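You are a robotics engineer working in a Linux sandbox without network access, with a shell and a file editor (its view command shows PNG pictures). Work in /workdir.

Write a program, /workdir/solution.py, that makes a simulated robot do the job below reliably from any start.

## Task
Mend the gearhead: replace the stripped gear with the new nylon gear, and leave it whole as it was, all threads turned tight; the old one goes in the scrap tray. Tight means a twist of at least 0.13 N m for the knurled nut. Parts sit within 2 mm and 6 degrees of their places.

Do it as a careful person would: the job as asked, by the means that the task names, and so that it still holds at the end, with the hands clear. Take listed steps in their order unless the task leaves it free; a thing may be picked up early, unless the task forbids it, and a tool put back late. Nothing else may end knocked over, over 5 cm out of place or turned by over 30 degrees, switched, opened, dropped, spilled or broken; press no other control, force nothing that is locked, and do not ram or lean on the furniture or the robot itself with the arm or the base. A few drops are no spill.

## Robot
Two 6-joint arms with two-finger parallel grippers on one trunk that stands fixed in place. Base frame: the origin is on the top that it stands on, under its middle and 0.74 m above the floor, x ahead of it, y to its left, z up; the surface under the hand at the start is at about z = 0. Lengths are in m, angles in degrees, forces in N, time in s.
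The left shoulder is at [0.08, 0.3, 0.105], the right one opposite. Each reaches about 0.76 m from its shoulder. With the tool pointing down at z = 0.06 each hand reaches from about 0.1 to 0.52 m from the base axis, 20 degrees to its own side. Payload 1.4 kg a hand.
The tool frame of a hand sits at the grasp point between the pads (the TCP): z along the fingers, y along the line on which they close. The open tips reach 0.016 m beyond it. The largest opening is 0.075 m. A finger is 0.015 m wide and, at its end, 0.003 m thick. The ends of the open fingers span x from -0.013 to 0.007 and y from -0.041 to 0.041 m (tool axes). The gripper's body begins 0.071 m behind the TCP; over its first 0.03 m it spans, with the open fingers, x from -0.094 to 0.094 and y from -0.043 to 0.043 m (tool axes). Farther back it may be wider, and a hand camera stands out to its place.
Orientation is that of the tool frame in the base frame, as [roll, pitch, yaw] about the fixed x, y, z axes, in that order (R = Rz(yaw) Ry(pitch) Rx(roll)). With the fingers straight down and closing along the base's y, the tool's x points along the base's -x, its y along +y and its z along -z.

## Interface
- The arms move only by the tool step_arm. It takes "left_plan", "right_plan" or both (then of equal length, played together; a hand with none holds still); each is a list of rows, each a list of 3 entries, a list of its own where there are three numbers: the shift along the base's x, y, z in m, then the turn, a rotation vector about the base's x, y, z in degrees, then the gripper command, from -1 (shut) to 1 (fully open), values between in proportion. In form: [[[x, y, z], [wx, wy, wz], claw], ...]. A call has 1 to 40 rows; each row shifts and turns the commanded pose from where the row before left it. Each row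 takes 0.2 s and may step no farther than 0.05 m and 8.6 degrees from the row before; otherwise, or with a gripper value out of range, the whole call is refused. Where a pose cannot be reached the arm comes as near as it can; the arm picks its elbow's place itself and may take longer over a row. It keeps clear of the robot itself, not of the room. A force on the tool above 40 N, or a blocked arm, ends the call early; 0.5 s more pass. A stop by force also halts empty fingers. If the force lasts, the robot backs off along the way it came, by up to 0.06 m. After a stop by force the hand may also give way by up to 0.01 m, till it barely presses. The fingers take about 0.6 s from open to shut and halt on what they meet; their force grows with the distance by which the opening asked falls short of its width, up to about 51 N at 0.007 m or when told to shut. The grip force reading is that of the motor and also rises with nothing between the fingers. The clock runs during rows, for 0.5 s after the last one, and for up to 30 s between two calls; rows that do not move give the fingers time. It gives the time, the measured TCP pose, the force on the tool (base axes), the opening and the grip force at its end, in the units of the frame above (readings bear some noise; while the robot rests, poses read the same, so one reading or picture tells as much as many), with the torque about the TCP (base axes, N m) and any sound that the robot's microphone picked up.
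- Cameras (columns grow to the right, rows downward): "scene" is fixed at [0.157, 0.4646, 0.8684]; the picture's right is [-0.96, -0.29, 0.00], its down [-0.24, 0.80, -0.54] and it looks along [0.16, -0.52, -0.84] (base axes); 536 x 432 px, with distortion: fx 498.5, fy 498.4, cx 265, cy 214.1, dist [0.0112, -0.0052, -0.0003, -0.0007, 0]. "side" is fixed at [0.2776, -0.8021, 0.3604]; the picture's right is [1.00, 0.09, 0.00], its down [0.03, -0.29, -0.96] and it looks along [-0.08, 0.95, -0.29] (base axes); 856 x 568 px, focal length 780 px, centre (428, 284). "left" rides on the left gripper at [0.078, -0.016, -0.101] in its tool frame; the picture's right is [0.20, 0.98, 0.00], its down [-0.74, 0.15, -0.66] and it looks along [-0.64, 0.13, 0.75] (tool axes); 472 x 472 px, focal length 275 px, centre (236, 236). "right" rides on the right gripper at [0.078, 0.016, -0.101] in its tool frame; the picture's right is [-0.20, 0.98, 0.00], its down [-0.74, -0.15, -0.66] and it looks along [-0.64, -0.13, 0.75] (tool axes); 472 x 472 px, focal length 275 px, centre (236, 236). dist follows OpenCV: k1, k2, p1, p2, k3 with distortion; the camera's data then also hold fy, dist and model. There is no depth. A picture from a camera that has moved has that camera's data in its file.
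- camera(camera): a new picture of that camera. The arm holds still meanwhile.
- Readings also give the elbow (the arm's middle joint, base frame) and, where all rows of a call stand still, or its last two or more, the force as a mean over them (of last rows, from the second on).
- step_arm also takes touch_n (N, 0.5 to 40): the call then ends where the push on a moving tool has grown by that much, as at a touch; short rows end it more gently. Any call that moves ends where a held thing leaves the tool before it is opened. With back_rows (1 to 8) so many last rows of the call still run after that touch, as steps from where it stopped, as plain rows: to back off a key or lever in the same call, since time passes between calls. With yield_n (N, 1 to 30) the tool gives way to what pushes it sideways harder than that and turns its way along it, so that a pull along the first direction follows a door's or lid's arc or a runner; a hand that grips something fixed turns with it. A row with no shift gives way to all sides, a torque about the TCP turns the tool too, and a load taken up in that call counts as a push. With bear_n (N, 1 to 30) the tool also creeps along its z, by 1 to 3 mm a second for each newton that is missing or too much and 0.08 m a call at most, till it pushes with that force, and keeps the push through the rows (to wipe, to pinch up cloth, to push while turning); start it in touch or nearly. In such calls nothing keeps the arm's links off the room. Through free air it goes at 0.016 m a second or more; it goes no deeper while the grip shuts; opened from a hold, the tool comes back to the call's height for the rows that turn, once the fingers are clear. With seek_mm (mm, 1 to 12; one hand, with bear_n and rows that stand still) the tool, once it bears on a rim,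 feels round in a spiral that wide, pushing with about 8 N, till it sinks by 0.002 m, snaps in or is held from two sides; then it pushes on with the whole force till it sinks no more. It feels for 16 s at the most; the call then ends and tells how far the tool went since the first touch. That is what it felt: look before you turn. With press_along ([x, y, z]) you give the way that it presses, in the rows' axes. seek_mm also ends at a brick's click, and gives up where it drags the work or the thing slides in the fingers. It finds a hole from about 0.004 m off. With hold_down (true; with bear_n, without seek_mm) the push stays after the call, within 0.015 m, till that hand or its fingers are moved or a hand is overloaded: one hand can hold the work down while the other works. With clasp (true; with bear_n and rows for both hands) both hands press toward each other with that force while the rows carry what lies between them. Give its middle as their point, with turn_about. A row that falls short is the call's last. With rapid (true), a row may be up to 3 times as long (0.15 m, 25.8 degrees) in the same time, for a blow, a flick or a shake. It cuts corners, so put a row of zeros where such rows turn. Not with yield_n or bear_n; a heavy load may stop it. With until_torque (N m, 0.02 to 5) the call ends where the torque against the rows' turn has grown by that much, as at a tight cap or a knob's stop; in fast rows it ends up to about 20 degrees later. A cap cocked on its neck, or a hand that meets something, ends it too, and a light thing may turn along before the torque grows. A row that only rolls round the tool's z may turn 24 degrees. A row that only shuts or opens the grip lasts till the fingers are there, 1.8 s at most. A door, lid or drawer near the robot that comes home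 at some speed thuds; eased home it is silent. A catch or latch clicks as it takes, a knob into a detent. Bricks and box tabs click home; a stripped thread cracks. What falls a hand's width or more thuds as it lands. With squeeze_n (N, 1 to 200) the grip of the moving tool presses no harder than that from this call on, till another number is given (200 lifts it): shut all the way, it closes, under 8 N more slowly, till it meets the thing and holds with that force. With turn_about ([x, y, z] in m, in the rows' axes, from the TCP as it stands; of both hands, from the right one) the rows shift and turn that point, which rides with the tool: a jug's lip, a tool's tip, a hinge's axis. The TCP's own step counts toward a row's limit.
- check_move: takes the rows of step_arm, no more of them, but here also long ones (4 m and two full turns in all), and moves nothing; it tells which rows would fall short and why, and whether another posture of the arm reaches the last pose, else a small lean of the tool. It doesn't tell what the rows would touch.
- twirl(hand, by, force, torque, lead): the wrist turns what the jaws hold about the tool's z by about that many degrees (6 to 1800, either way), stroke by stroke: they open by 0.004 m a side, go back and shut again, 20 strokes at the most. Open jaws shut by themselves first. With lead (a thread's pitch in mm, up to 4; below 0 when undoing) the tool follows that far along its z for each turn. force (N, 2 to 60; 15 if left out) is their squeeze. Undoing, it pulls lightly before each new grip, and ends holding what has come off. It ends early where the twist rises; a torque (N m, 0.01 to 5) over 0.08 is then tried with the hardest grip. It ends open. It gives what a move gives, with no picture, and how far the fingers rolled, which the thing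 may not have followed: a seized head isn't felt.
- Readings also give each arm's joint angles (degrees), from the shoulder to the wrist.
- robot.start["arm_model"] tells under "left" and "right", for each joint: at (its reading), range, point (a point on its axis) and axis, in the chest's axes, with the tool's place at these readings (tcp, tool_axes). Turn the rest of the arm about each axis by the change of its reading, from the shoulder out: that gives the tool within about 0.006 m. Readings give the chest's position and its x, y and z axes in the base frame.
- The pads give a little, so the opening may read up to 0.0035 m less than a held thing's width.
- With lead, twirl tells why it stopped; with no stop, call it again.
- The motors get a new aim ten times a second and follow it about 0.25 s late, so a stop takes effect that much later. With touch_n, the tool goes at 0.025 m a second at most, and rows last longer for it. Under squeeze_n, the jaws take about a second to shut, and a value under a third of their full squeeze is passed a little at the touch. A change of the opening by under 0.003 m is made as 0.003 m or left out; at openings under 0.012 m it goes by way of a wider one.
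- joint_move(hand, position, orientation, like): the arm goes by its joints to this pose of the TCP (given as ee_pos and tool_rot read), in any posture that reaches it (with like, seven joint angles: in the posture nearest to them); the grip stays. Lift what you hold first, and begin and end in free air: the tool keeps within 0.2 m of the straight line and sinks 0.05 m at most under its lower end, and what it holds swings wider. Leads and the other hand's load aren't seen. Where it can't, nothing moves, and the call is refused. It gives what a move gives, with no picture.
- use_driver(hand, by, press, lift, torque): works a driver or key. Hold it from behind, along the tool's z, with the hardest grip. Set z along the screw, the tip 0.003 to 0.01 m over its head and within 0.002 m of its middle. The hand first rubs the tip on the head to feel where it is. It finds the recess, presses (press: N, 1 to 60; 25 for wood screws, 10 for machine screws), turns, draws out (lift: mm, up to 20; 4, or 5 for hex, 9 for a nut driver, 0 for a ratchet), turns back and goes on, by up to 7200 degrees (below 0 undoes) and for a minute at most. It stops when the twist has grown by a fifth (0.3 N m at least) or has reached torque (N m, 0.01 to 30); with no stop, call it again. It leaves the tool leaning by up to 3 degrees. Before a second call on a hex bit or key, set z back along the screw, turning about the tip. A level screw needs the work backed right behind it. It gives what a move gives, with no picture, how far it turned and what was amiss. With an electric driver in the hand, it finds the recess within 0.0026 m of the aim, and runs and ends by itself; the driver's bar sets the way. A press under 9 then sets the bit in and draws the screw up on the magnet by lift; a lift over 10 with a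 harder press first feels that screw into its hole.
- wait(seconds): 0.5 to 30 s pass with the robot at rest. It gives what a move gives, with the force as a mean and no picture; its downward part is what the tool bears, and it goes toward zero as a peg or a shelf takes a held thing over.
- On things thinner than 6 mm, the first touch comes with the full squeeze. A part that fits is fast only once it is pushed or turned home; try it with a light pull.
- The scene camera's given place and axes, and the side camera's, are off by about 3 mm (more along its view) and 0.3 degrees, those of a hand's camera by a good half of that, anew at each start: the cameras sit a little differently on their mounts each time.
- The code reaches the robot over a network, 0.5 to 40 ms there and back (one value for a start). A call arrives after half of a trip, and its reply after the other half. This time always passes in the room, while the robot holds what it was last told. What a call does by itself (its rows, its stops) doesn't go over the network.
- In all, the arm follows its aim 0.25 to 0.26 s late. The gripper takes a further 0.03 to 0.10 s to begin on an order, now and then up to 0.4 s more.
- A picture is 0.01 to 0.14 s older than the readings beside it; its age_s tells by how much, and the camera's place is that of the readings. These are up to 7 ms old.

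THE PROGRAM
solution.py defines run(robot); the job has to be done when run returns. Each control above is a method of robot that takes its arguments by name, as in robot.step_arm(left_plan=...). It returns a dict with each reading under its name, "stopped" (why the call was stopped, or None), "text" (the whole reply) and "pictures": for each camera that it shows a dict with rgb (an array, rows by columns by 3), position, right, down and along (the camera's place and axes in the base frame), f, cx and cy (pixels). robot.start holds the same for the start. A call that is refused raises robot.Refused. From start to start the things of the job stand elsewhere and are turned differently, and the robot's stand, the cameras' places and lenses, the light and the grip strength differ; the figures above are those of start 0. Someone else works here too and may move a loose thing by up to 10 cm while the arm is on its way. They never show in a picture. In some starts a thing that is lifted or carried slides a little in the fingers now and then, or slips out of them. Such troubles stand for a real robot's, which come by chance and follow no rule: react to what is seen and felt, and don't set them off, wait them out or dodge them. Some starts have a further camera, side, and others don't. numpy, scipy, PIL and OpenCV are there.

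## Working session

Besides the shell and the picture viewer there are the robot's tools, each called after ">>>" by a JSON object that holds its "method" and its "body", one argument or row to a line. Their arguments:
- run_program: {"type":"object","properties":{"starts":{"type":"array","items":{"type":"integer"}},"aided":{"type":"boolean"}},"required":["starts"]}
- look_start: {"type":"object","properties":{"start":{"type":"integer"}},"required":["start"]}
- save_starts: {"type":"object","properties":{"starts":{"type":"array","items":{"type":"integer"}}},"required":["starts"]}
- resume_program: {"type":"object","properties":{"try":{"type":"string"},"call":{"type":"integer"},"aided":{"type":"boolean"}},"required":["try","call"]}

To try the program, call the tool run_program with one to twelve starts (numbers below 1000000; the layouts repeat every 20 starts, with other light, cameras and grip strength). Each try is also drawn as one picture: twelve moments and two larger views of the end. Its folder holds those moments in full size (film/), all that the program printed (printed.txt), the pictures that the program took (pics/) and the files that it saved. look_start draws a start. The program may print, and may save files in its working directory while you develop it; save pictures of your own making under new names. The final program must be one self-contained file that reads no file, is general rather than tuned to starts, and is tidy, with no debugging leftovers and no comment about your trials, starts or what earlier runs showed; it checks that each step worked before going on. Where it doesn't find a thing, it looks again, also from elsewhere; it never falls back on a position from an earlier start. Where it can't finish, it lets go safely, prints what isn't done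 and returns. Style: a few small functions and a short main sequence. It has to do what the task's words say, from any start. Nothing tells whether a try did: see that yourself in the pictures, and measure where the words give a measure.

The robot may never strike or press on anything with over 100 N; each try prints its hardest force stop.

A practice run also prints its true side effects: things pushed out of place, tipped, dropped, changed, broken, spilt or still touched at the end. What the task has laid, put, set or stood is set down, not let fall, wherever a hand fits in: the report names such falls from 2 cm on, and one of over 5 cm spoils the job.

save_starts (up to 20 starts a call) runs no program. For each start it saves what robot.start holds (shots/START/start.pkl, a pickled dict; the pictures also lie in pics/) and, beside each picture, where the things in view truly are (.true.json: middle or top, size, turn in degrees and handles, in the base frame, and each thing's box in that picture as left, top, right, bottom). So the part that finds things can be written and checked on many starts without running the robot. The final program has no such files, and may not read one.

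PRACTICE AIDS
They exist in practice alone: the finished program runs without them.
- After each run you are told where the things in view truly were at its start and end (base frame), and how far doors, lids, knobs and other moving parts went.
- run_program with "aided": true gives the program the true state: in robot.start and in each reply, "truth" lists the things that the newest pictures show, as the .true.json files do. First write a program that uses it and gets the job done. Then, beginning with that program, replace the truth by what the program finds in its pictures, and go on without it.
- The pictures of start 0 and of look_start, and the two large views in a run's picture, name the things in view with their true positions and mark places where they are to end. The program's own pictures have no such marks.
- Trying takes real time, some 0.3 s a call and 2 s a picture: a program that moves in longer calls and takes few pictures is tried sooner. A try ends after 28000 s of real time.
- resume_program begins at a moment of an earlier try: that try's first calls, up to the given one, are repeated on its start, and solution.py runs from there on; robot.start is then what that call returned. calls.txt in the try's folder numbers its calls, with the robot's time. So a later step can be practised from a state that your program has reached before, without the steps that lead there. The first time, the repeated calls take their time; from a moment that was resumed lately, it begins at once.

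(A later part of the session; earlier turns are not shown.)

```bash
cd /workdir; cat > summ.py <<'E'
import json,pickle,glob,os
for s in range(20):
    d=pickle.load(open(f'shots/{s}/start.pkl','rb'))
    print('==',s,list(d['pictures']), d['chest position'], d['left_ee_pos'], d['right_ee_pos'], d['pictures']['scene']['position'], d['pictures']['scene']['f'], d['arm_model']['left']['point'][0])
    seen={}
    for f in glob.glob(f'shots/{s}/pics/*.true.json'):
        for t in json.load(open(f))['things']:
            key=(t['name'],tuple(t.get('centre',t.get('top'))))
            seen[key]=t
    for k,t in sorted(seen.items()):
        print('   ',k,t['size'],t['yaw'])
E
python3 summ.py
python3 -c "
import cv2,numpy as np
ims=[cv2.imread(f'shots/{s}/pics/000_scene.png') for s in range(20)]
print([i.shape for i in ims])
ims=[cv2.resize(i,(536,432)) for i in ims]
for k in range(0,20,6):
    a=ims[k:k+6]; a+= [np.zeros_like(a[0])]*(6-len(a))
    cv2.imwrite(f'pics/sc{k}.png',np.vstack([np.hstack(a[:3]),np.hstack(a[3:])]))
"
```

```text
== 0 ['scene', 'right', 'left', 'side'] [-0.0001, -0.0001, 0.1051] [0.3974, 0.2964, 0.1209] [0.3956, -0.2962, 0.1216] [0.157  0.4646 0.8684] 498.5 [0.06, 0.3, -0.0409]
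    ('gearhead cover', (0.32, -0.08, 0.041)) [0.136, 0.058, 0.034] -90.0
    ('gearhead leaflet', (0.548, -0.09, 0.133)) [0.42, 0.193, 0.265] -102.0
    ('knurled nut', (0.3, -0.139, 0.06)) [0.019, 0.019, 0.013] -90.0
    ('knurled nut', (0.3, -0.021, 0.06)) [0.019, 0.019, 0.013] -90.0
    ('knurled nut', (0.339, -0.139, 0.06)) [0.019, 0.019, 0.013] -90.0
    ('knurled nut', (0.34, -0.021, 0.06)) [0.019, 0.019, 0.013] -90.0
    ('new nylon gear', (0.258, -0.239, 0.008)) [0.042, 0.042, 0.015] -179.0
    ('output gear', (0.32, -0.11, 0.051)) [0.044, 0.044, 0.052] -90.0
    ('parts tray', (0.39, -0.41, 0.01)) [0.13, 0.1, 0.02] -90.0
    ('scrap', (0.481, 0.233, 0.004)) [0.124, 0.094] -128.0
    ('scrap tray', (0.481, 0.233, 0.018)) [0.13, 0.1, 0.035] -128.0
    ('taped stock carton', (0.695, -0.53, 0.055)) [0.24, 0.16, 0.11] -94.0
== 1 ['scene', 'right', 'left', 'side'] [0.0002, 0.0001, 0.105] [0.4001, 0.2963, 0.1024] [0.3992, -0.2965, 0.1188] [-0.2213  0.4503  0.6819] 501.4 [0.06, 0.3, -0.0409]
    ('gearhead cover', (0.27, -0.08, 0.041)) [0.136, 0.058, 0.034] -90.0
    ('gearhead leaflet', (0.578, -0.012, 0.133)) [0.42, 0.193, 0.265] -77.0
    ('knurled nut', (0.25, -0.139, 0.06)) [0.019, 0.019, 0.013] -90.0
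    ('knurled nut', (0.25, -0.021, 0.06)) [0.019, 0.019, 0.013] -90.0
    ('knurled nut', (0.289, -0.139, 0.06)) [0.019, 0.019, 0.013] -90.0
    ('knurled nut', (0.29, -0.021, 0.06)) [0.019, 0.019, 0.013] -90.0
    ('new nylon gear', (0.372, 0.007, 0.008)) [0.042, 0.042, 0.015] -176.0
    ('output gear', (0.27, -0.11, 0.051)) [0.044, 0.044, 0.052] -90.0
    ('parts tray', (0.34, -0.41, 0.01)) [0.13, 0.1, 0.02] -90.0
    ('scrap', (0.209, 0.162, 0.004)) [0.124, 0.094] -56.0
    ('scrap tray', (0.209, 0.162, 0.018)) [0.13, 0.1, 0.035] -56.0
    ('taped stock carton', (0.645, -0.53, 0.055)) [0.24, 0.16, 0.11] -94.0
== 2 ['scene', 'right', 'left', 'side'] [0.0001, 0.0001, 0.1051] [0.3979, 0.2961, 0.1125] [0.3987, -0.2965, 0.1187] [-0.1467  0.5396  0.7451] 509.0 [0.06, 0.3, -0.0409]
    ('gearhead cover', (0.32, -0.03, 0.041)) [0.136, 0.058, 0.034] -90.0
    ('gearhead leaflet', (0.627, -0.024, 0.133)) [0.42, 0.193, 0.265] -75.0
    ('knurled nut', (0.3, -0.089, 0.06)) [0.019, 0.019, 0.013] -90.0
    ('knurled nut', (0.3, 0.029, 0.06)) [0.019, 0.019, 0.013] -90.0
    ('knurled nut', (0.339, -0.089, 0.06)) [0.019, 0.019, 0.013] -90.0
    ('knurled nut', (0.34, 0.029, 0.06)) [0.019, 0.019, 0.013] -90.0
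    ('new nylon gear', (0.277, -0.213, 0.008)) [0.042, 0.042, 0.015] 15.0
    ('output gear', (0.32, -0.06, 0.051)) [0.044, 0.044, 0.052] -90.0
    ('parts tray', (0.39, -0.36, 0.01)) [0.13, 0.1, 0.02] -90.0
    ('scrap', (0.337, 0.3, 0.004)) [0.124, 0.094] -68.0
    ('scrap tray', (0.337, 0.3, 0.018)) [0.13, 0.1, 0.035] -68.0
    ('taped stock carton', (0.695, -0.48, 0.055)) [0.24, 0.16, 0.11] -94.0
== 3 ['scene', 'right', 'left', 'side'] [-0.0, -0.0003, 0.1051] [0.3984, 0.2965, 0.1091] [0.3999, -0.2965, 0.1165] [-0.2019  0.3038  0.8331] 579.8 [0.06, 0.3, -0.0409]
    ('gearhead cover', (0.22, -0.13, 0.041)) [0.136, 0.058, 0.034] -90.0
    ('gearhead leaflet', (0.512, -0.017, 0.133)) [0.42, 0.193, 0.265] -78.0
    ('knurled nut', (0.2, -0.189, 0.06)) [0.019, 0.019, 0.013] -90.0
    ('knurled nut', (0.2, -0.071, 0.06)) [0.019, 0.019, 0.013] -90.0
    ('knurled nut', (0.239, -0.189, 0.06)) [0.019, 0.019, 0.013] -90.0
    ('knurled nut', (0.24, -0.071, 0.06)) [0.019, 0.019, 0.013] -90.0
    ('new nylon gear', (0.3, -0.22, 0.008)) [0.042, 0.042, 0.015] -164.0
    ('output gear', (0.22, -0.16, 0.051)) [0.044, 0.044, 0.052] -90.0
    ('parts tray', (0.29, -0.46, 0.01)) [0.13, 0.1, 0.02] -90.0
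    ('scrap', (0.245, 0.064, 0.004)) [0.124, 0.094] -121.0
    ('scrap tray', (0.245, 0.064, 0.018)) [0.13, 0.1, 0.035] -121.0
    ('taped stock carton', (0.595, -0.58, 0.055)) [0.24, 0.16, 0.11] -94.0
== 4 ['scene', 'right', 'left', 'side'] [0.0, -0.0001, 0.105] [0.3926, 0.2964, 0.1147] [0.397, -0.2967, 0.1204] [-0.1003 -0.573   0.7425] 488.5 [0.06, 0.3, -0.0409]
    ('gearhead cover', (0.27, 0.02, 0.041)) [0.136, 0.058, 0.034] -90.0
    ('gearhead leaflet', (0.573, -0.016, 0.133)) [0.42, 0.193, 0.265] -79.0
    ('knurled nut', (0.25, -0.039, 0.06)) [0.019, 0.019, 0.013] -90.0
    ('knurled nut', (0.25, 0.079, 0.06)) [0.019, 0.019, 0.013] -90.0
    ('knurled nut', (0.289, -0.039, 0.06)) [0.019, 0.019, 0.013] -90.0
    ('knurled nut', (0.29, 0.079, 0.06)) [0.019, 0.019, 0.013] -90.0
    ('new nylon gear', (0.093, 0.002, 0.008)) [0.042, 0.042, 0.015] 99.0
    ('output gear', (0.27, -0.01, 0.051)) [0.044, 0.044, 0.052] -90.0
    ('parts tray', (0.34, -0.31, 0.01)) [0.13, 0.1, 0.02] -90.0
    ('scrap', (0.38, 0.342, 0.004)) [0.124, 0.094] -61.0
    ('scrap tray', (0.38, 0.342, 0.018)) [0.13, 0.1, 0.035] -61.0
    ('taped stock carton', (0.645, -0.43, 0.055)) [0.24, 0.16, 0.11] -94.0
== 5 ['scene', 'right', 'left', 'side'] [0.0001, 0.0, 0.105] [0.3975, 0.2968, 0.1122] [0.399, -0.2966, 0.1188] [0.8353 0.1103 0.8042] 515.6 [0.06, 0.3, -0.0409]
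    ('gearhead cover', (0.32, -0.13, 0.041)) [0.136, 0.058, 0.034] -90.0
    ('gearhead leaflet', (0.563, -0.184, 0.133)) [0.42, 0.193, 0.265] -93.0
    ('knurled nut', (0.3, -0.189, 0.06)) [0.019, 0.019, 0.013] -90.0
    ('knurled nut', (0.3, -0.071, 0.06)) [0.019, 0.019, 0.013] -90.0
    ('knurled nut', (0.339, -0.189, 0.06)) [0.019, 0.019, 0.013] -90.0
    ('knurled nut', (0.34, -0.071, 0.06)) [0.019, 0.019, 0.013] -90.0
    ('new nylon gear', (0.301, -0.271, 0.008)) [0.042, 0.042, 0.015] -166.0
    ('output gear', (0.32, -0.16, 0.051)) [0.044, 0.044, 0.052] -90.0
    ('parts tray', (0.39, -0.46, 0.01)) [0.13, 0.1, 0.02] -90.0
    ('scrap', (0.426, 0.135, 0.004)) [0.124, 0.094] -74.0
    ('scrap tray', (0.426, 0.135, 0.018)) [0.13, 0.1, 0.035] -74.0
    ('taped stock carton', (0.695, -0.58, 0.055)) [0.24, 0.16, 0.11] -94.0
== 6 ['scene', 'right', 'left', 'side'] [0.0, 0.0001, 0.1048] [0.3969, 0.296, 0.1152] [0.3978, -0.2969, 0.1219] [0.4277 0.0188 1.0164] 556.2 [0.06, 0.3, -0.0409]
    ('gearhead cover', (0.22, -0.13, 0.041)) [0.136, 0.058, 0.034] -90.0
    ('gearhead leaflet', (0.467, -0.133, 0.133)) [0.42, 0.193, 0.265] -74.0
    ('knurled nut', (0.2, -0.189, 0.06)) [0.019, 0.019, 0.013] -90.0
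    ('knurled nut', (0.2, -0.071, 0.06)) [0.019, 0.019, 0.013] -90.0
    ('knurled nut', (0.239, -0.189, 0.06)) [0.019, 0.019, 0.013] -90.0
    ('knurled nut', (0.24, -0.071, 0.06)) [0.019, 0.019, 0.013] -90.0
    ('new nylon gear', (0.218, -0.327, 0.008)) [0.042, 0.042, 0.015] -65.0
    ('output gear', (0.22, -0.16, 0.051)) [0.044, 0.044, 0.052] -90.0
    ('parts tray', (0.29, -0.46, 0.01)) [0.13, 0.1, 0.02] -90.0
    ('scrap', (0.227, 0.215, 0.004)) [0.124, 0.094] -109.0
    ('scrap tray', (0.227, 0.215, 0.018)) [0.13, 0.1, 0.035] -109.0
    ('taped stock carton', (0.595, -0.58, 0.055)) [0.24, 0.16, 0.11] -94.0
== 7 ['scene', 'right', 'left', 'side'] [-0.0001, -0.0002, 0.1049] [0.3947, 0.2965, 0.117] [0.3995, -0.2962, 0.1192] [-0.166   0.5352  0.8033] 579.8 [0.06, 0.3, -0.0409]
    ('gearhead cover', (0.32, -0.08, 0.041)) [0.136, 0.058, 0.034] -90.0
    ('gearhead leaflet', (0.647, -0.122, 0.133)) [0.42, 0.193, 0.265] -86.0
    ('knurled nut', (0.3, -0.139, 0.06)) [0.019, 0.019, 0.013] -90.0
    ('knurled nut', (0.3, -0.021, 0.06)) [0.019, 0.019, 0.013] -90.0
    ('knurled nut', (0.339, -0.139, 0.06)) [0.019, 0.019, 0.013] -90.0
    ('knurled nut', (0.34, -0.021, 0.06)) [0.019, 0.019, 0.013] -90.0
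    ('new nylon gear', (0.152, -0.1, 0.008)) [0.042, 0.042, 0.015] 56.0
    ('output gear', (0.32, -0.11, 0.051)) [0.044, 0.044, 0.052] -90.0
    ('parts tray', (0.39, -0.41, 0.01)) [0.13, 0.1, 0.02] -90.0
    ('scrap', (0.428, 0.192, 0.004)) [0.124, 0.094] -107.0
    ('scrap tray', (0.428, 0.192, 0.018)) [0.13, 0.1, 0.035] -107.0
    ('taped stock carton', (0.695, -0.53, 0.055)) [0.24, 0.16, 0.11] -94.0
== 8 ['scene', 'right', 'left', 'side'] [0.0001, -0.0, 0.1051] [0.3934, 0.2964, 0.1132] [0.3985, -0.2967, 0.1189] [-0.1379  0.307   0.8439] 543.3 [0.06, 0.3, -0.0409]
    ('gearhead cover', (0.32, -0.08, 0.041)) [0.136, 0.058, 0.034] -90.0
    ('gearhead leaflet', (0.583, -0.034, 0.133)) [0.42, 0.193, 0.265] -80.0
    ('knurled nut', (0.3, -0.139, 0.06)) [0.019, 0.019, 0.013] -90.0
    ('knurled nut', (0.3, -0.021, 0.06)) [0.019, 0.019, 0.013] -90.0
    ('knurled nut', (0.339, -0.139, 0.06)) [0.019, 0.019, 0.013] -90.0
    ('knurled nut', (0.34, -0.021, 0.06)) [0.019, 0.019, 0.013] -90.0
    ('new nylon gear', (0.329, -0.218, 0.008)) [0.042, 0.042, 0.015] -51.0
    ('output gear', (0.32, -0.11, 0.051)) [0.044, 0.044, 0.052] -90.0
    ('parts tray', (0.39, -0.41, 0.01)) [0.13, 0.1, 0.02] -90.0
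    ('scrap', (0.284, 0.259, 0.004)) [0.124, 0.094] -63.0
    ('scrap tray', (0.284, 0.259, 0.018)) [0.13, 0.1, 0.035] -63.0
    ('taped stock carton', (0.695, -0.53, 0.055)) [0.24, 0.16, 0.11] -94.0
== 9 ['scene', 'right', 'left', 'side'] [0.0, 0.0, 0.105] [0.3991, 0.2965, 0.1118] [0.3991, -0.296, 0.1189] [ 0.8061 -0.043   0.7627] 524.0 [0.06, 0.3, -0.0409]
    ('gearhead cover', (0.32, -0.08, 0.041)) [0.136, 0.058, 0.034] -90.0
    ('gearhead leaflet', (0.569, -0.093, 0.133)) [0.42, 0.193, 0.265] -101.0
    ('knurled nut', (0.3, -0.139, 0.06)) [0.019, 0.019, 0.013] -90.0
    ('knurled nut', (0.3, -0.021, 0.06)) [0.019, 0.019, 0.013] -90.0
    ('knurled nut', (0.339, -0.139, 0.06)) [0.019, 0.019, 0.013] -90.0
    ('knurled nut', (0.34, -0.021, 0.06)) [0.019, 0.019, 0.013] -90.0
    ('new nylon gear', (0.194, -0.077, 0.008)) [0.042, 0.042, 0.015] 61.0
    ('output gear', (0.32, -0.11, 0.051)) [0.044, 0.044, 0.052] -90.0
    ('parts tray', (0.39, -0.41, 0.01)) [0.13, 0.1, 0.02] -90.0
    ('scrap', (0.272, 0.265, 0.004)) [0.124, 0.094] -94.0
    ('scrap tray', (0.272, 0.265, 0.018)) [0.13, 0.1, 0.035] -94.0
    ('taped stock carton', (0.695, -0.53, 0.055)) [0.24, 0.16, 0.11] -94.0
== 10 ['scene', 'right', 'left', 'side'] [-0.0001, 0.0001, 0.1052] [0.398, 0.2961, 0.112] [0.3987, -0.2968, 0.1189] [-0.2932 -0.5514  0.6576] 527.3 [0.06, 0.3, -0.0409]
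    ('gearhead cover', (0.27, 0.02, 0.041)) [0.136, 0.058, 0.034] -90.0
    ('gearhead leaflet', (0.531, 0.13, 0.133)) [0.42, 0.193, 0.265] -86.0
    ('knurled nut', (0.25, -0.039, 0.06)) [0.019, 0.019, 0.013] -90.0
    ('knurled nut', (0.25, 0.079, 0.06)) [0.019, 0.019, 0.013] -90.0
    ('knurled nut', (0.289, -0.039, 0.06)) [0.019, 0.019, 0.013] -90.0
    ('knurled nut', (0.29, 0.079, 0.06)) [0.019, 0.019, 0.013] -90.0
    ('new nylon gear', (0.106, -0.013, 0.008)) [0.042, 0.042, 0.015] -119.0
    ('output gear', (0.27, -0.01, 0.051)) [0.044, 0.044, 0.052] -90.0
    ('parts tray', (0.34, -0.31, 0.01)) [0.13, 0.1, 0.02] -90.0
    ('scrap', (0.248, 0.26, 0.004)) [0.124, 0.094] -101.0
    ('scrap tray', (0.248, 0.26, 0.018)) [0.13, 0.1, 0.035] -101.0
    ('taped stock carton', (0.645, -0.43, 0.055)) [0.24, 0.16, 0.11] -94.0
== 11 ['scene', 'right', 'left', 'side'] [0.0, -0.0001, 0.1051] [0.3986, 0.2959, 0.1171] [0.3943, -0.2964, 0.1243] [-0.1339  0.4935  0.755 ] 579.8 [0.06, 0.3, -0.0409]
    ('gearhead cover', (0.22, -0.13, 0.041)) [0.136, 0.058, 0.034] -90.0
    ('gearhead leaflet', (0.532, -0.149, 0.133)) [0.42, 0.193, 0.265] -100.0
    ('knurled nut', (0.2, -0.189, 0.06)) [0.019, 0.019, 0.013] -90.0
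    ('knurled nut', (0.2, -0.071, 0.06)) [0.019, 0.019, 0.013] -90.0
    ('knurled nut', (0.239, -0.189, 0.06)) [0.019, 0.019, 0.013] -90.0
    ('knurled nut', (0.24, -0.071, 0.06)) [0.019, 0.019, 0.013] -90.0
    ('new nylon gear', (0.237, -0.266, 0.008)) [0.042, 0.042, 0.015] 138.0
    ('output gear', (0.22, -0.16, 0.051)) [0.044, 0.044, 0.052] -90.0
    ('parts tray', (0.29, -0.46, 0.01)) [0.13, 0.1, 0.02] -90.0
    ('scrap', (0.278, 0.099, 0.004)) [0.124, 0.094] -105.0
    ('scrap tray', (0.278, 0.099, 0.018)) [0.13, 0.1, 0.035] -105.0
    ('taped stock carton', (0.595, -0.58, 0.055)) [0.24, 0.16, 0.11] -94.0
== 12 ['scene', 'right', 'left', 'side'] [-0.0001, -0.0, 0.105] [0.3941, 0.2969, 0.1131] [0.3993, -0.2964, 0.1191] [0.0395 0.408  0.8605] 579.8 [0.06, 0.3, -0.0409]
    ('gearhead cover', (0.32, -0.03, 0.041)) [0.136, 0.058, 0.034] -90.0
    ('gearhead leaflet', (0.624, -0.072, 0.133)) [0.42, 0.193, 0.265] -85.0
    ('knurled nut', (0.3, -0.089, 0.06)) [0.019, 0.019, 0.013] -90.0
    ('knurled nut', (0.3, 0.029, 0.06)) [0.019, 0.019, 0.013] -90.0
    ('knurled nut', (0.339, -0.089, 0.06)) [0.019, 0.019, 0.013] -90.0
    ('knurled nut', (0.34, 0.029, 0.06)) [0.019, 0.019, 0.013] -90.0
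    ('new nylon gear', (0.286, -0.212, 0.008)) [0.042, 0.042, 0.015] 52.0
    ('output gear', (0.32, -0.06, 0.051)) [0.044, 0.044, 0.052] -90.0
    ('parts tray', (0.39, -0.36, 0.01)) [0.13, 0.1, 0.02] -90.0
    ('scrap', (0.308, 0.207, 0.004)) [0.124, 0.094] -91.0
    ('scrap tray', (0.308, 0.207, 0.018)) [0.13, 0.1, 0.035] -91.0
    ('taped stock carton', (0.695, -0.48, 0.055)) [0.24, 0.16, 0.11] -94.0
== 13 ['scene', 'right', 'left', 'side'] [-0.0003, 0.0001, 0.105] [0.3982, 0.2961, 0.1067] [0.3998, -0.2961, 0.1168] [0.7425 0.3946 0.6818] 541.1 [0.06, 0.3, -0.0409]
    ('gearhead cover', (0.27, -0.13, 0.041)) [0.136, 0.058, 0.034] -90.0
    ('gearhead leaflet', (0.529, -0.003, 0.133)) [0.42, 0.193, 0.265] -77.0
    ('knurled nut', (0.25, -0.189, 0.06)) [0.019, 0.019, 0.013] -90.0
    ('knurled nut', (0.25, -0.071, 0.06)) [0.019, 0.019, 0.013] -90.0
    ('knurled nut', (0.289, -0.189, 0.06)) [0.019, 0.019, 0.013] -90.0
    ('knurled nut', (0.29, -0.071, 0.06)) [0.019, 0.019, 0.013] -90.0
    ('new nylon gear', (0.255, -0.001, 0.008)) [0.042, 0.042, 0.015] 113.0
    ('output gear', (0.27, -0.16, 0.051)) [0.044, 0.044, 0.052] -90.0
    ('parts tray', (0.34, -0.46, 0.01)) [0.13, 0.1, 0.02] -90.0
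    ('scrap', (0.252, 0.145, 0.004)) [0.124, 0.094] -71.0
    ('scrap tray', (0.252, 0.145, 0.018)) [0.13, 0.1, 0.035] -71.0
    ('taped stock carton', (0.645, -0.58, 0.055)) [0.24, 0.16, 0.11] -94.0
== 14 ['scene', 'right', 'left', 'side'] [-0.0001, 0.0, 0.1051] [0.3986, 0.2963, 0.1139] [0.3885, -0.2202, 0.1203] [-0.2253 -0.2226  0.8266] 539.4 [0.06, 0.3, -0.0409]
    ('gearhead cover', (0.27, -0.13, 0.041)) [0.136, 0.058, 0.034] -90.0
    ('gearhead leaflet', (0.532, -0.102, 0.133)) [0.42, 0.193, 0.265] -104.0
    ('knurled nut', (0.25, -0.189, 0.06)) [0.019, 0.019, 0.013] -90.0
    ('knurled nut', (0.25, -0.071, 0.06)) [0.019, 0.019, 0.013] -90.0
    ('knurled nut', (0.289, -0.189, 0.06)) [0.019, 0.019, 0.013] -90.0
    ('knurled nut', (0.29, -0.071, 0.06)) [0.019, 0.019, 0.013] -90.0
    ('new nylon gear', (0.17, -0.179, 0.008)) [0.042, 0.042, 0.015] -168.0
    ('output gear', (0.27, -0.16, 0.051)) [0.044, 0.044, 0.052] -90.0
    ('parts tray', (0.34, -0.46, 0.01)) [0.13, 0.1, 0.02] -90.0
    ('scrap', (0.287, 0.218, 0.004)) [0.124, 0.094] -115.0
    ('scrap tray', (0.287, 0.218, 0.018)) [0.13, 0.1, 0.035] -115.0
    ('taped stock carton', (0.645, -0.58, 0.055)) [0.24, 0.16, 0.11] -94.0
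== 15 ['scene', 'right', 'left', 'side'] [0.0001, -0.0001, 0.1049] [0.398, 0.296, 0.1093] [0.399, -0.2962, 0.1192] [-0.0107 -0.449   0.8001] 579.8 [0.06, 0.3, -0.0409]
    ('gearhead cover', (0.32, -0.03, 0.041)) [0.136, 0.058, 0.034] -90.0
    ('gearhead leaflet', (0.599, 0.1, 0.133)) [0.42, 0.193, 0.265] -88.0
    ('knurled nut', (0.3, -0.089, 0.06)) [0.019, 0.019, 0.013] -90.0
    ('knurled nut', (0.3, 0.029, 0.06)) [0.019, 0.019, 0.013] -90.0
    ('knurled nut', (0.339, -0.089, 0.06)) [0.019, 0.019, 0.013] -90.0
    ('knurled nut', (0.34, 0.029, 0.06)) [0.019, 0.019, 0.013] -90.0
    ('new nylon gear', (0.406, -0.01, 0.008)) [0.042, 0.042, 0.015] -64.0
    ('output gear', (0.32, -0.06, 0.051)) [0.044, 0.044, 0.052] -90.0
    ('parts tray', (0.39, -0.36, 0.01)) [0.13, 0.1, 0.02] -90.0
    ('scrap', (0.411, 0.149, 0.004)) [0.124, 0.094] -77.0
    ('scrap tray', (0.411, 0.149, 0.018)) [0.13, 0.1, 0.035] -77.0
    ('taped stock carton', (0.695, -0.48, 0.055)) [0.24, 0.16, 0.11] -94.0
== 16 ['scene', 'right', 'left', 'side'] [0.0002, -0.0001, 0.105] [0.3972, 0.2966, 0.1123] [0.3982, -0.2968, 0.1193] [-0.0306  0.4362  0.8991] 579.8 [0.06, 0.3, -0.0409]
    ('gearhead cover', (0.27, -0.08, 0.041)) [0.136, 0.058, 0.034] -90.0
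    ('gearhead leaflet', (0.556, -0.156, 0.133)) [0.42, 0.193, 0.265] -87.0
    ('knurled nut', (0.25, -0.139, 0.06)) [0.019, 0.019, 0.013] -90.0
    ('knurled nut', (0.25, -0.021, 0.06)) [0.019, 0.019, 0.013] -90.0
    ('knurled nut', (0.289, -0.139, 0.06)) [0.019, 0.019, 0.013] -90.0
    ('knurled nut', (0.29, -0.021, 0.06)) [0.019, 0.019, 0.013] -90.0
    ('new nylon gear', (0.37, -0.193, 0.008)) [0.042, 0.042, 0.015] 20.0
    ('output gear', (0.27, -0.11, 0.051)) [0.044, 0.044, 0.052] -90.0
    ('parts tray', (0.34, -0.41, 0.01)) [0.13, 0.1, 0.02] -90.0
    ('scrap', (0.216, 0.151, 0.004)) [0.124, 0.094] -65.0
    ('scrap tray', (0.216, 0.151, 0.018)) [0.13, 0.1, 0.035] -65.0
    ('taped stock carton', (0.645, -0.53, 0.055)) [0.24, 0.16, 0.11] -94.0
== 17 ['scene', 'right', 'left', 'side'] [0.0001, -0.0001, 0.1048] [0.3999, 0.2963, 0.1046] [0.3993, -0.2965, 0.1189] [-0.216   0.4582  0.6966] 548.9 [0.06, 0.3, -0.0409]
    ('gearhead cover', (0.32, -0.08, 0.041)) [0.136, 0.058, 0.034] -90.0
    ('gearhead leaflet', (0.533, -0.084, 0.133)) [0.42, 0.193, 0.265] -91.0
    ('knurled nut', (0.3, -0.139, 0.06)) [0.019, 0.019, 0.013] -90.0
    ('knurled nut', (0.3, -0.021, 0.06)) [0.019, 0.019, 0.013] -90.0
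    ('knurled nut', (0.339, -0.139, 0.06)) [0.019, 0.019, 0.013] -90.0
    ('knurled nut', (0.34, -0.021, 0.06)) [0.019, 0.019, 0.013] -90.0
    ('new nylon gear', (0.353, -0.293, 0.008)) [0.042, 0.042, 0.015] -92.0
    ('output gear', (0.32, -0.11, 0.051)) [0.044, 0.044, 0.052] -90.0
    ('parts tray', (0.39, -0.41, 0.01)) [0.13, 0.1, 0.02] -90.0
    ('scrap', (0.351, 0.131, 0.004)) [0.124, 0.094] -92.0
    ('scrap tray', (0.351, 0.131, 0.018)) [0.13, 0.1, 0.035] -92.0
    ('taped stock carton', (0.695, -0.53, 0.055)) [0.24, 0.16, 0.11] -94.0
== 18 ['scene', 'right', 'left', 'side'] [0.0001, -0.0001, 0.1049] [0.3967, 0.2962, 0.1121] [0.3992, -0.2962, 0.1189] [-0.0418 -0.5714  0.7468] 551.1 [0.06, 0.3, -0.0409]
    ('gearhead cover', (0.27, 0.02, 0.041)) [0.136, 0.058, 0.034] -90.0
    ('gearhead leaflet', (0.541, 0.136, 0.133)) [0.42, 0.193, 0.265] -87.0
    ('knurled nut', (0.25, -0.039, 0.06)) [0.019, 0.019, 0.013] -90.0
    ('knurled nut', (0.25, 0.079, 0.06)) [0.019, 0.019, 0.013] -90.0
    ('knurled nut', (0.289, -0.039, 0.06)) [0.019, 0.019, 0.013] -90.0
    ('knurled nut', (0.29, 0.079, 0.06)) [0.019, 0.019, 0.013] -90.0
    ('new nylon gear', (0.342, -0.024, 0.008)) [0.042, 0.042, 0.015] 67.0
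    ('output gear', (0.27, -0.01, 0.051)) [0.044, 0.044, 0.052] -90.0
    ('parts tray', (0.34, -0.31, 0.01)) [0.13, 0.1, 0.02] -90.0
    ('scrap', (0.222, 0.21, 0.004)) [0.124, 0.094] -123.0
    ('scrap tray', (0.222, 0.21, 0.018)) [0.13, 0.1, 0.035] -123.0
    ('taped stock carton', (0.645, -0.43, 0.055)) [0.24, 0.16, 0.11] -94.0
== 19 ['scene', 'right', 'left', 'side'] [-0.0, -0.0, 0.1049] [0.3972, 0.2961, 0.1122] [0.3996, -0.2962, 0.1191] [-0.0966 -0.3643  0.7905] 570.2 [0.06, 0.3, -0.0409]
    ('gearhead cover', (0.32, -0.08, 0.041)) [0.136, 0.058, 0.034] -90.0
    ('gearhead leaflet', (0.616, -0.069, 0.133)) [0.42, 0.193, 0.265] -105.0
    ('knurled nut', (0.3, -0.139, 0.06)) [0.019, 0.019, 0.013] -90.0
    ('knurled nut', (0.3, -0.021, 0.06)) [0.019, 0.019, 0.013] -90.0
    ('knurled nut', (0.339, -0.139, 0.06)) [0.019, 0.019, 0.013] -90.0
    ('knurled nut', (0.34, -0.021, 0.06)) [0.019, 0.019, 0.013] -90.0
    ('new nylon gear', (0.232, -0.135, 0.008)) [0.042, 0.042, 0.015] -122.0
    ('output gear', (0.32, -0.11, 0.051)) [0.044, 0.044, 0.052] -90.0
    ('parts tray', (0.39, -0.41, 0.01)) [0.13, 0.1, 0.02] -90.0
    ('scrap', (0.372, 0.208, 0.004)) [0.124, 0.094] -115.0
    ('scrap tray', (0.372, 0.208, 0.018)) [0.13, 0.1, 0.035] -115.0
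    ('taped stock carton', (0.695, -0.53, 0.055)) [0.24, 0.16, 0.11] -94.0
[(432, 536, 3), (432, 536, 3), (432, 536, 3), (432, 536, 3), (432, 536, 3), (432, 536, 3), (432, 536, 3), (432, 536, 3), (432, 536, 3), (432, 536, 3), (432, 536, 3), (432, 536, 3), (432, 536, 3), (432, 536, 3), (432, 536, 3), (432, 536, 3), (432, 536, 3), (432, 536, 3), (432, 536, 3), (432, 536, 3)]
```

View /workdir/pics/sc0.png

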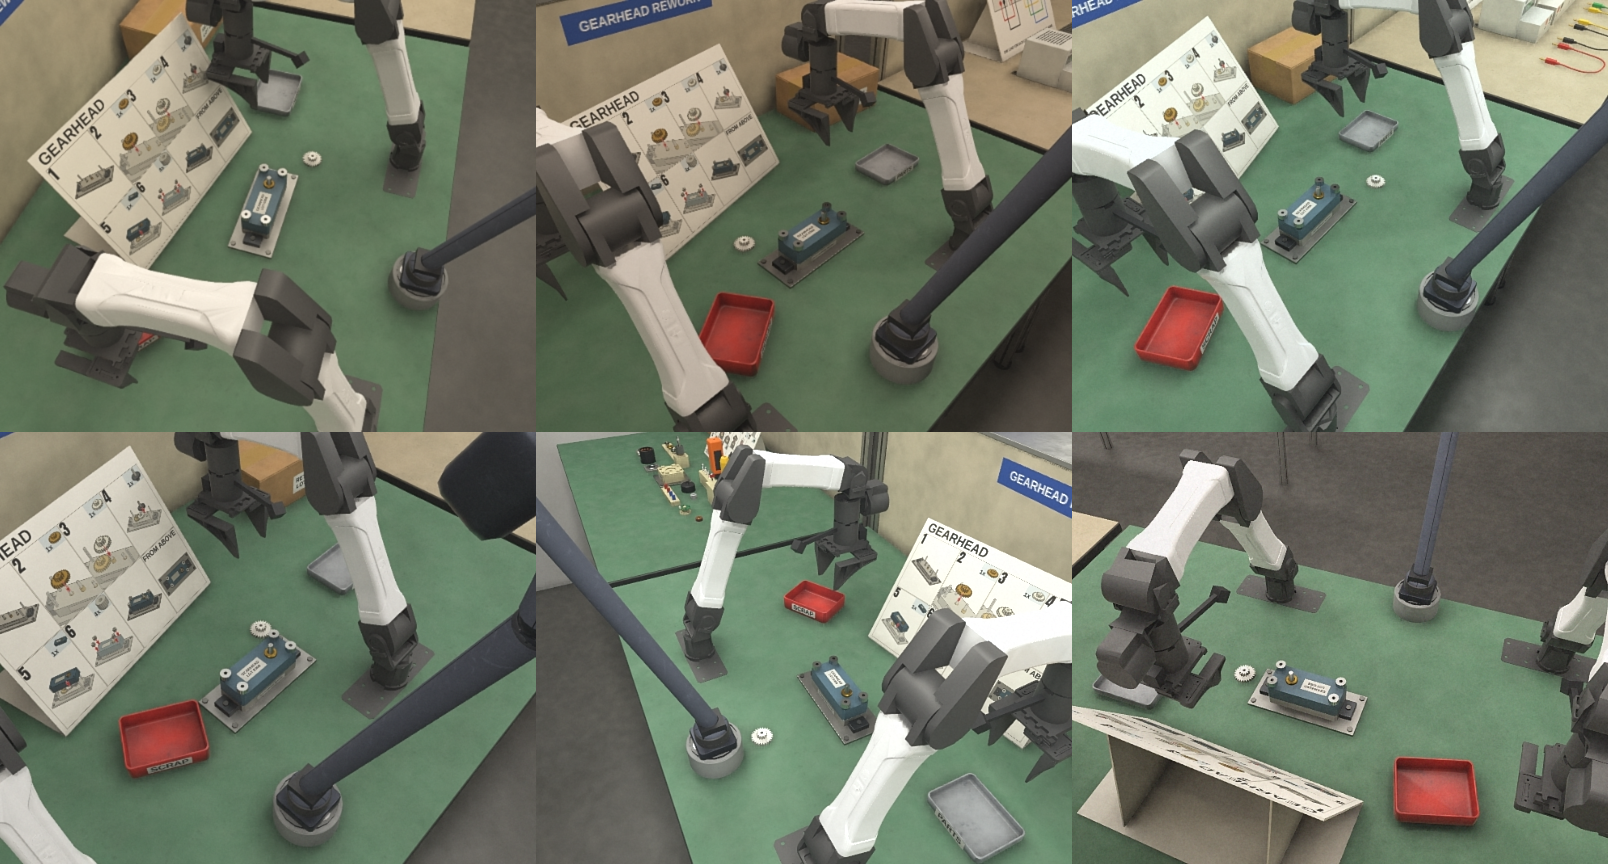

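View /workdir/pics/sc6.png

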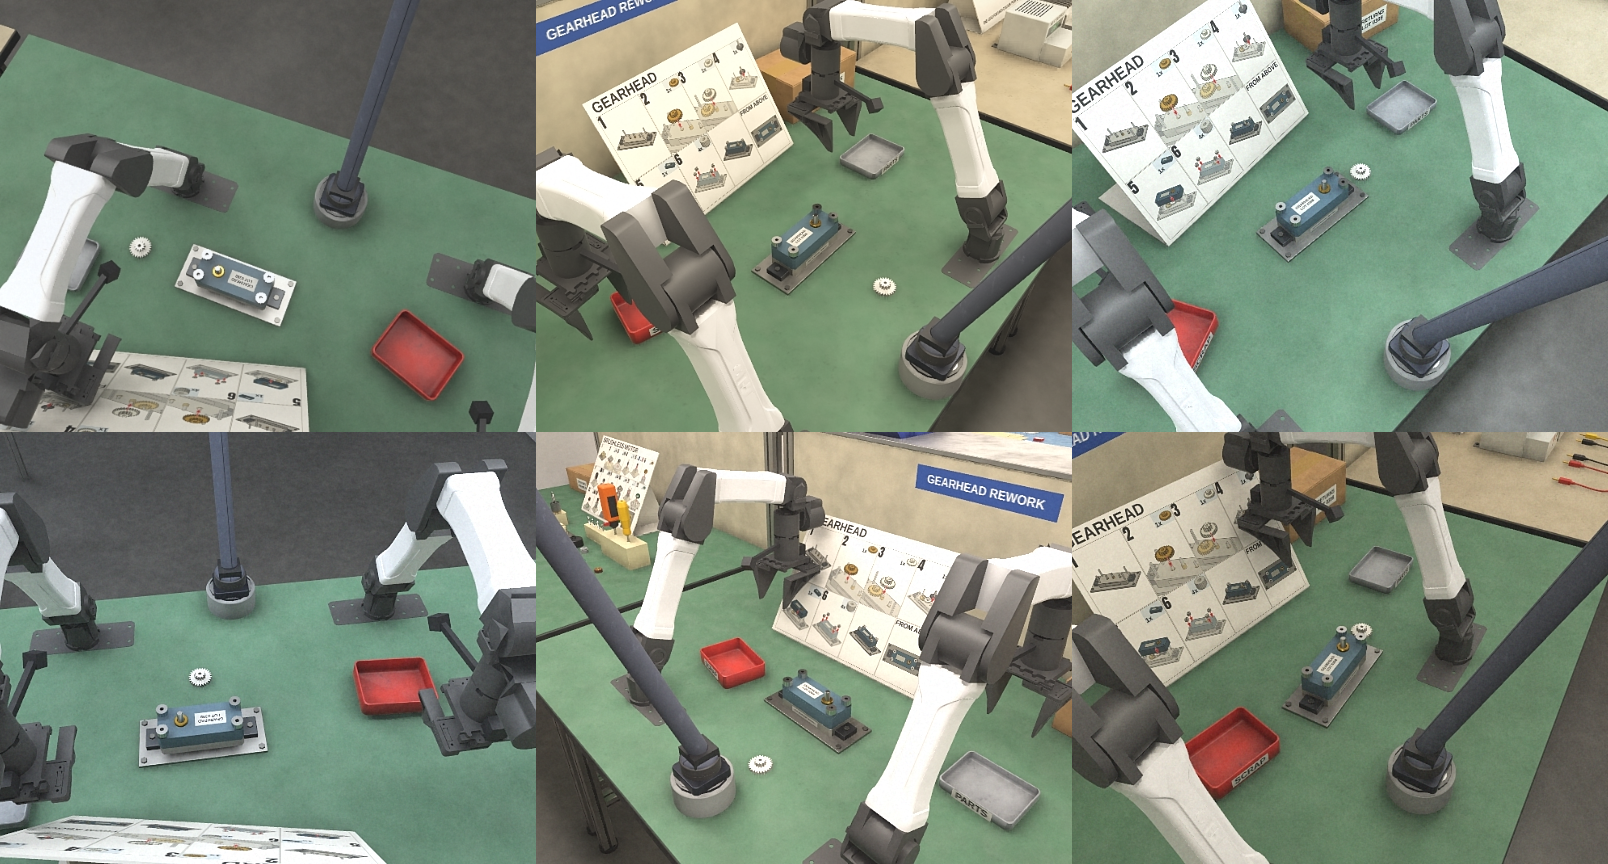

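View /workdir/pics/sc12.png

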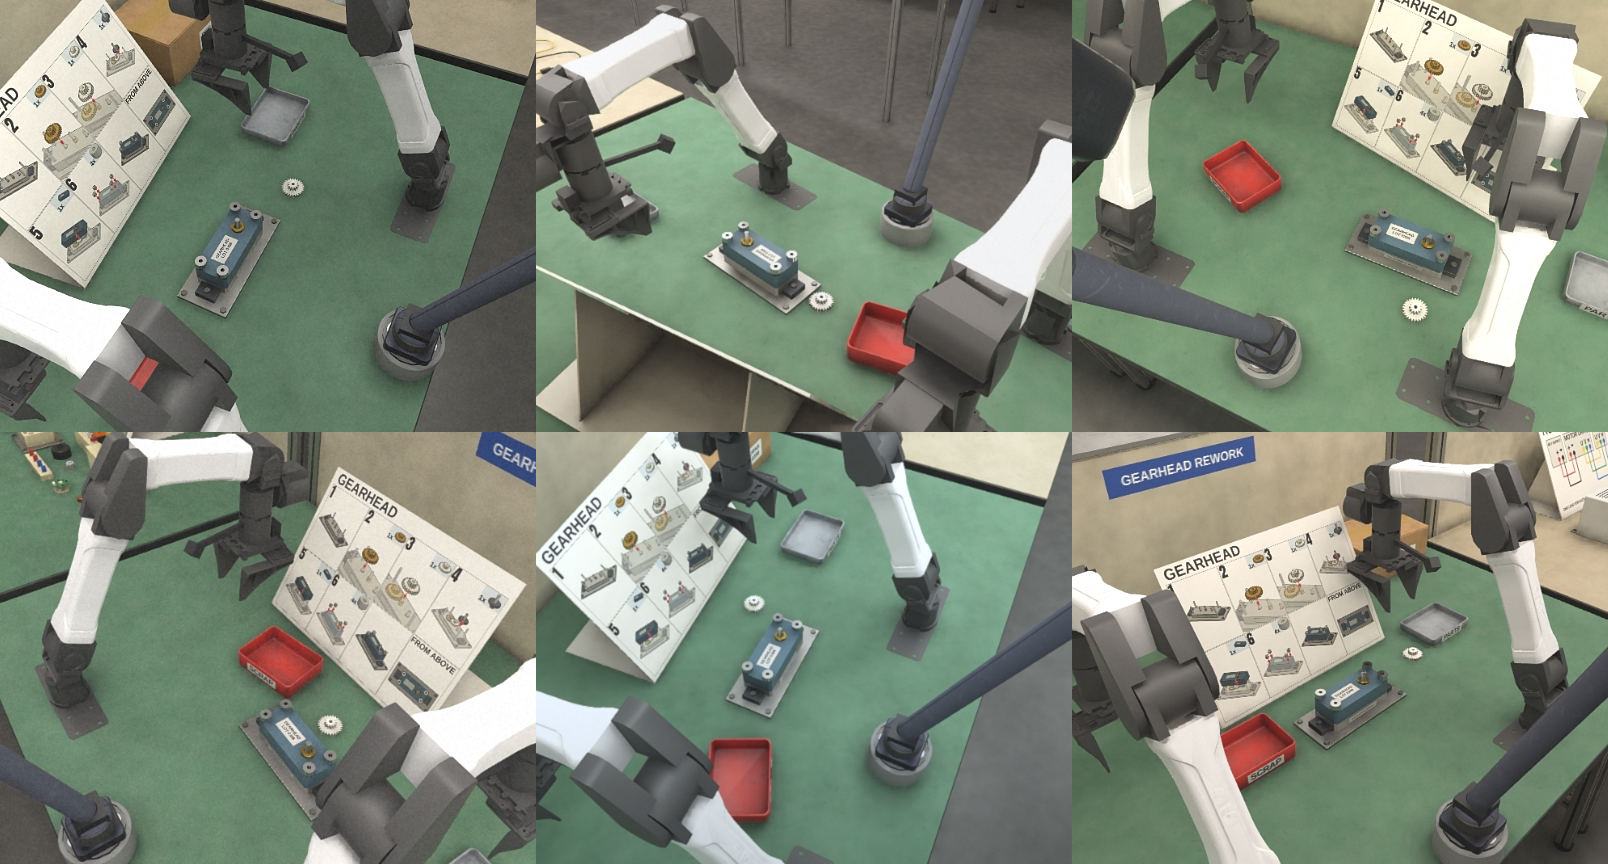

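```bash
cd /workdir; python3 -c "
import cv2,numpy as np
ims=[cv2.imread(f'shots/{s}/pics/000_side.png') for s in range(20)]
print([i.shape for i in ims])
ims=[cv2.resize(i,(642,426)) for i in ims]
for k in range(0,18,9):
    a=ims[k:k+9]
    cv2.imwrite(f'pics/sd{k}.png',np.vstack([np.hstack(a[:3]),np.hstack(a[3:6]),np.hstack(a[6:])]))
i=cv2.imread('shots/3/pics/000_scene.png')[10:320,0:230]
cv2.imwrite('pics/leaf.png',cv2.resize(i,None,fx=4,fy=4,interpolation=cv2.INTER_CUBIC))
"
```

```text
[(568, 856, 3), (568, 856, 3), (568, 856, 3), (568, 856, 3), (568, 856, 3), (568, 856, 3), (568, 856, 3), (568, 856, 3), (568, 856, 3), (568, 856, 3), (568, 856, 3), (568, 856, 3), (568, 856, 3), (568, 856, 3), (568, 856, 3), (568, 856, 3), (568, 856, 3), (568, 856, 3), (568, 856, 3), (568, 856, 3)]
```

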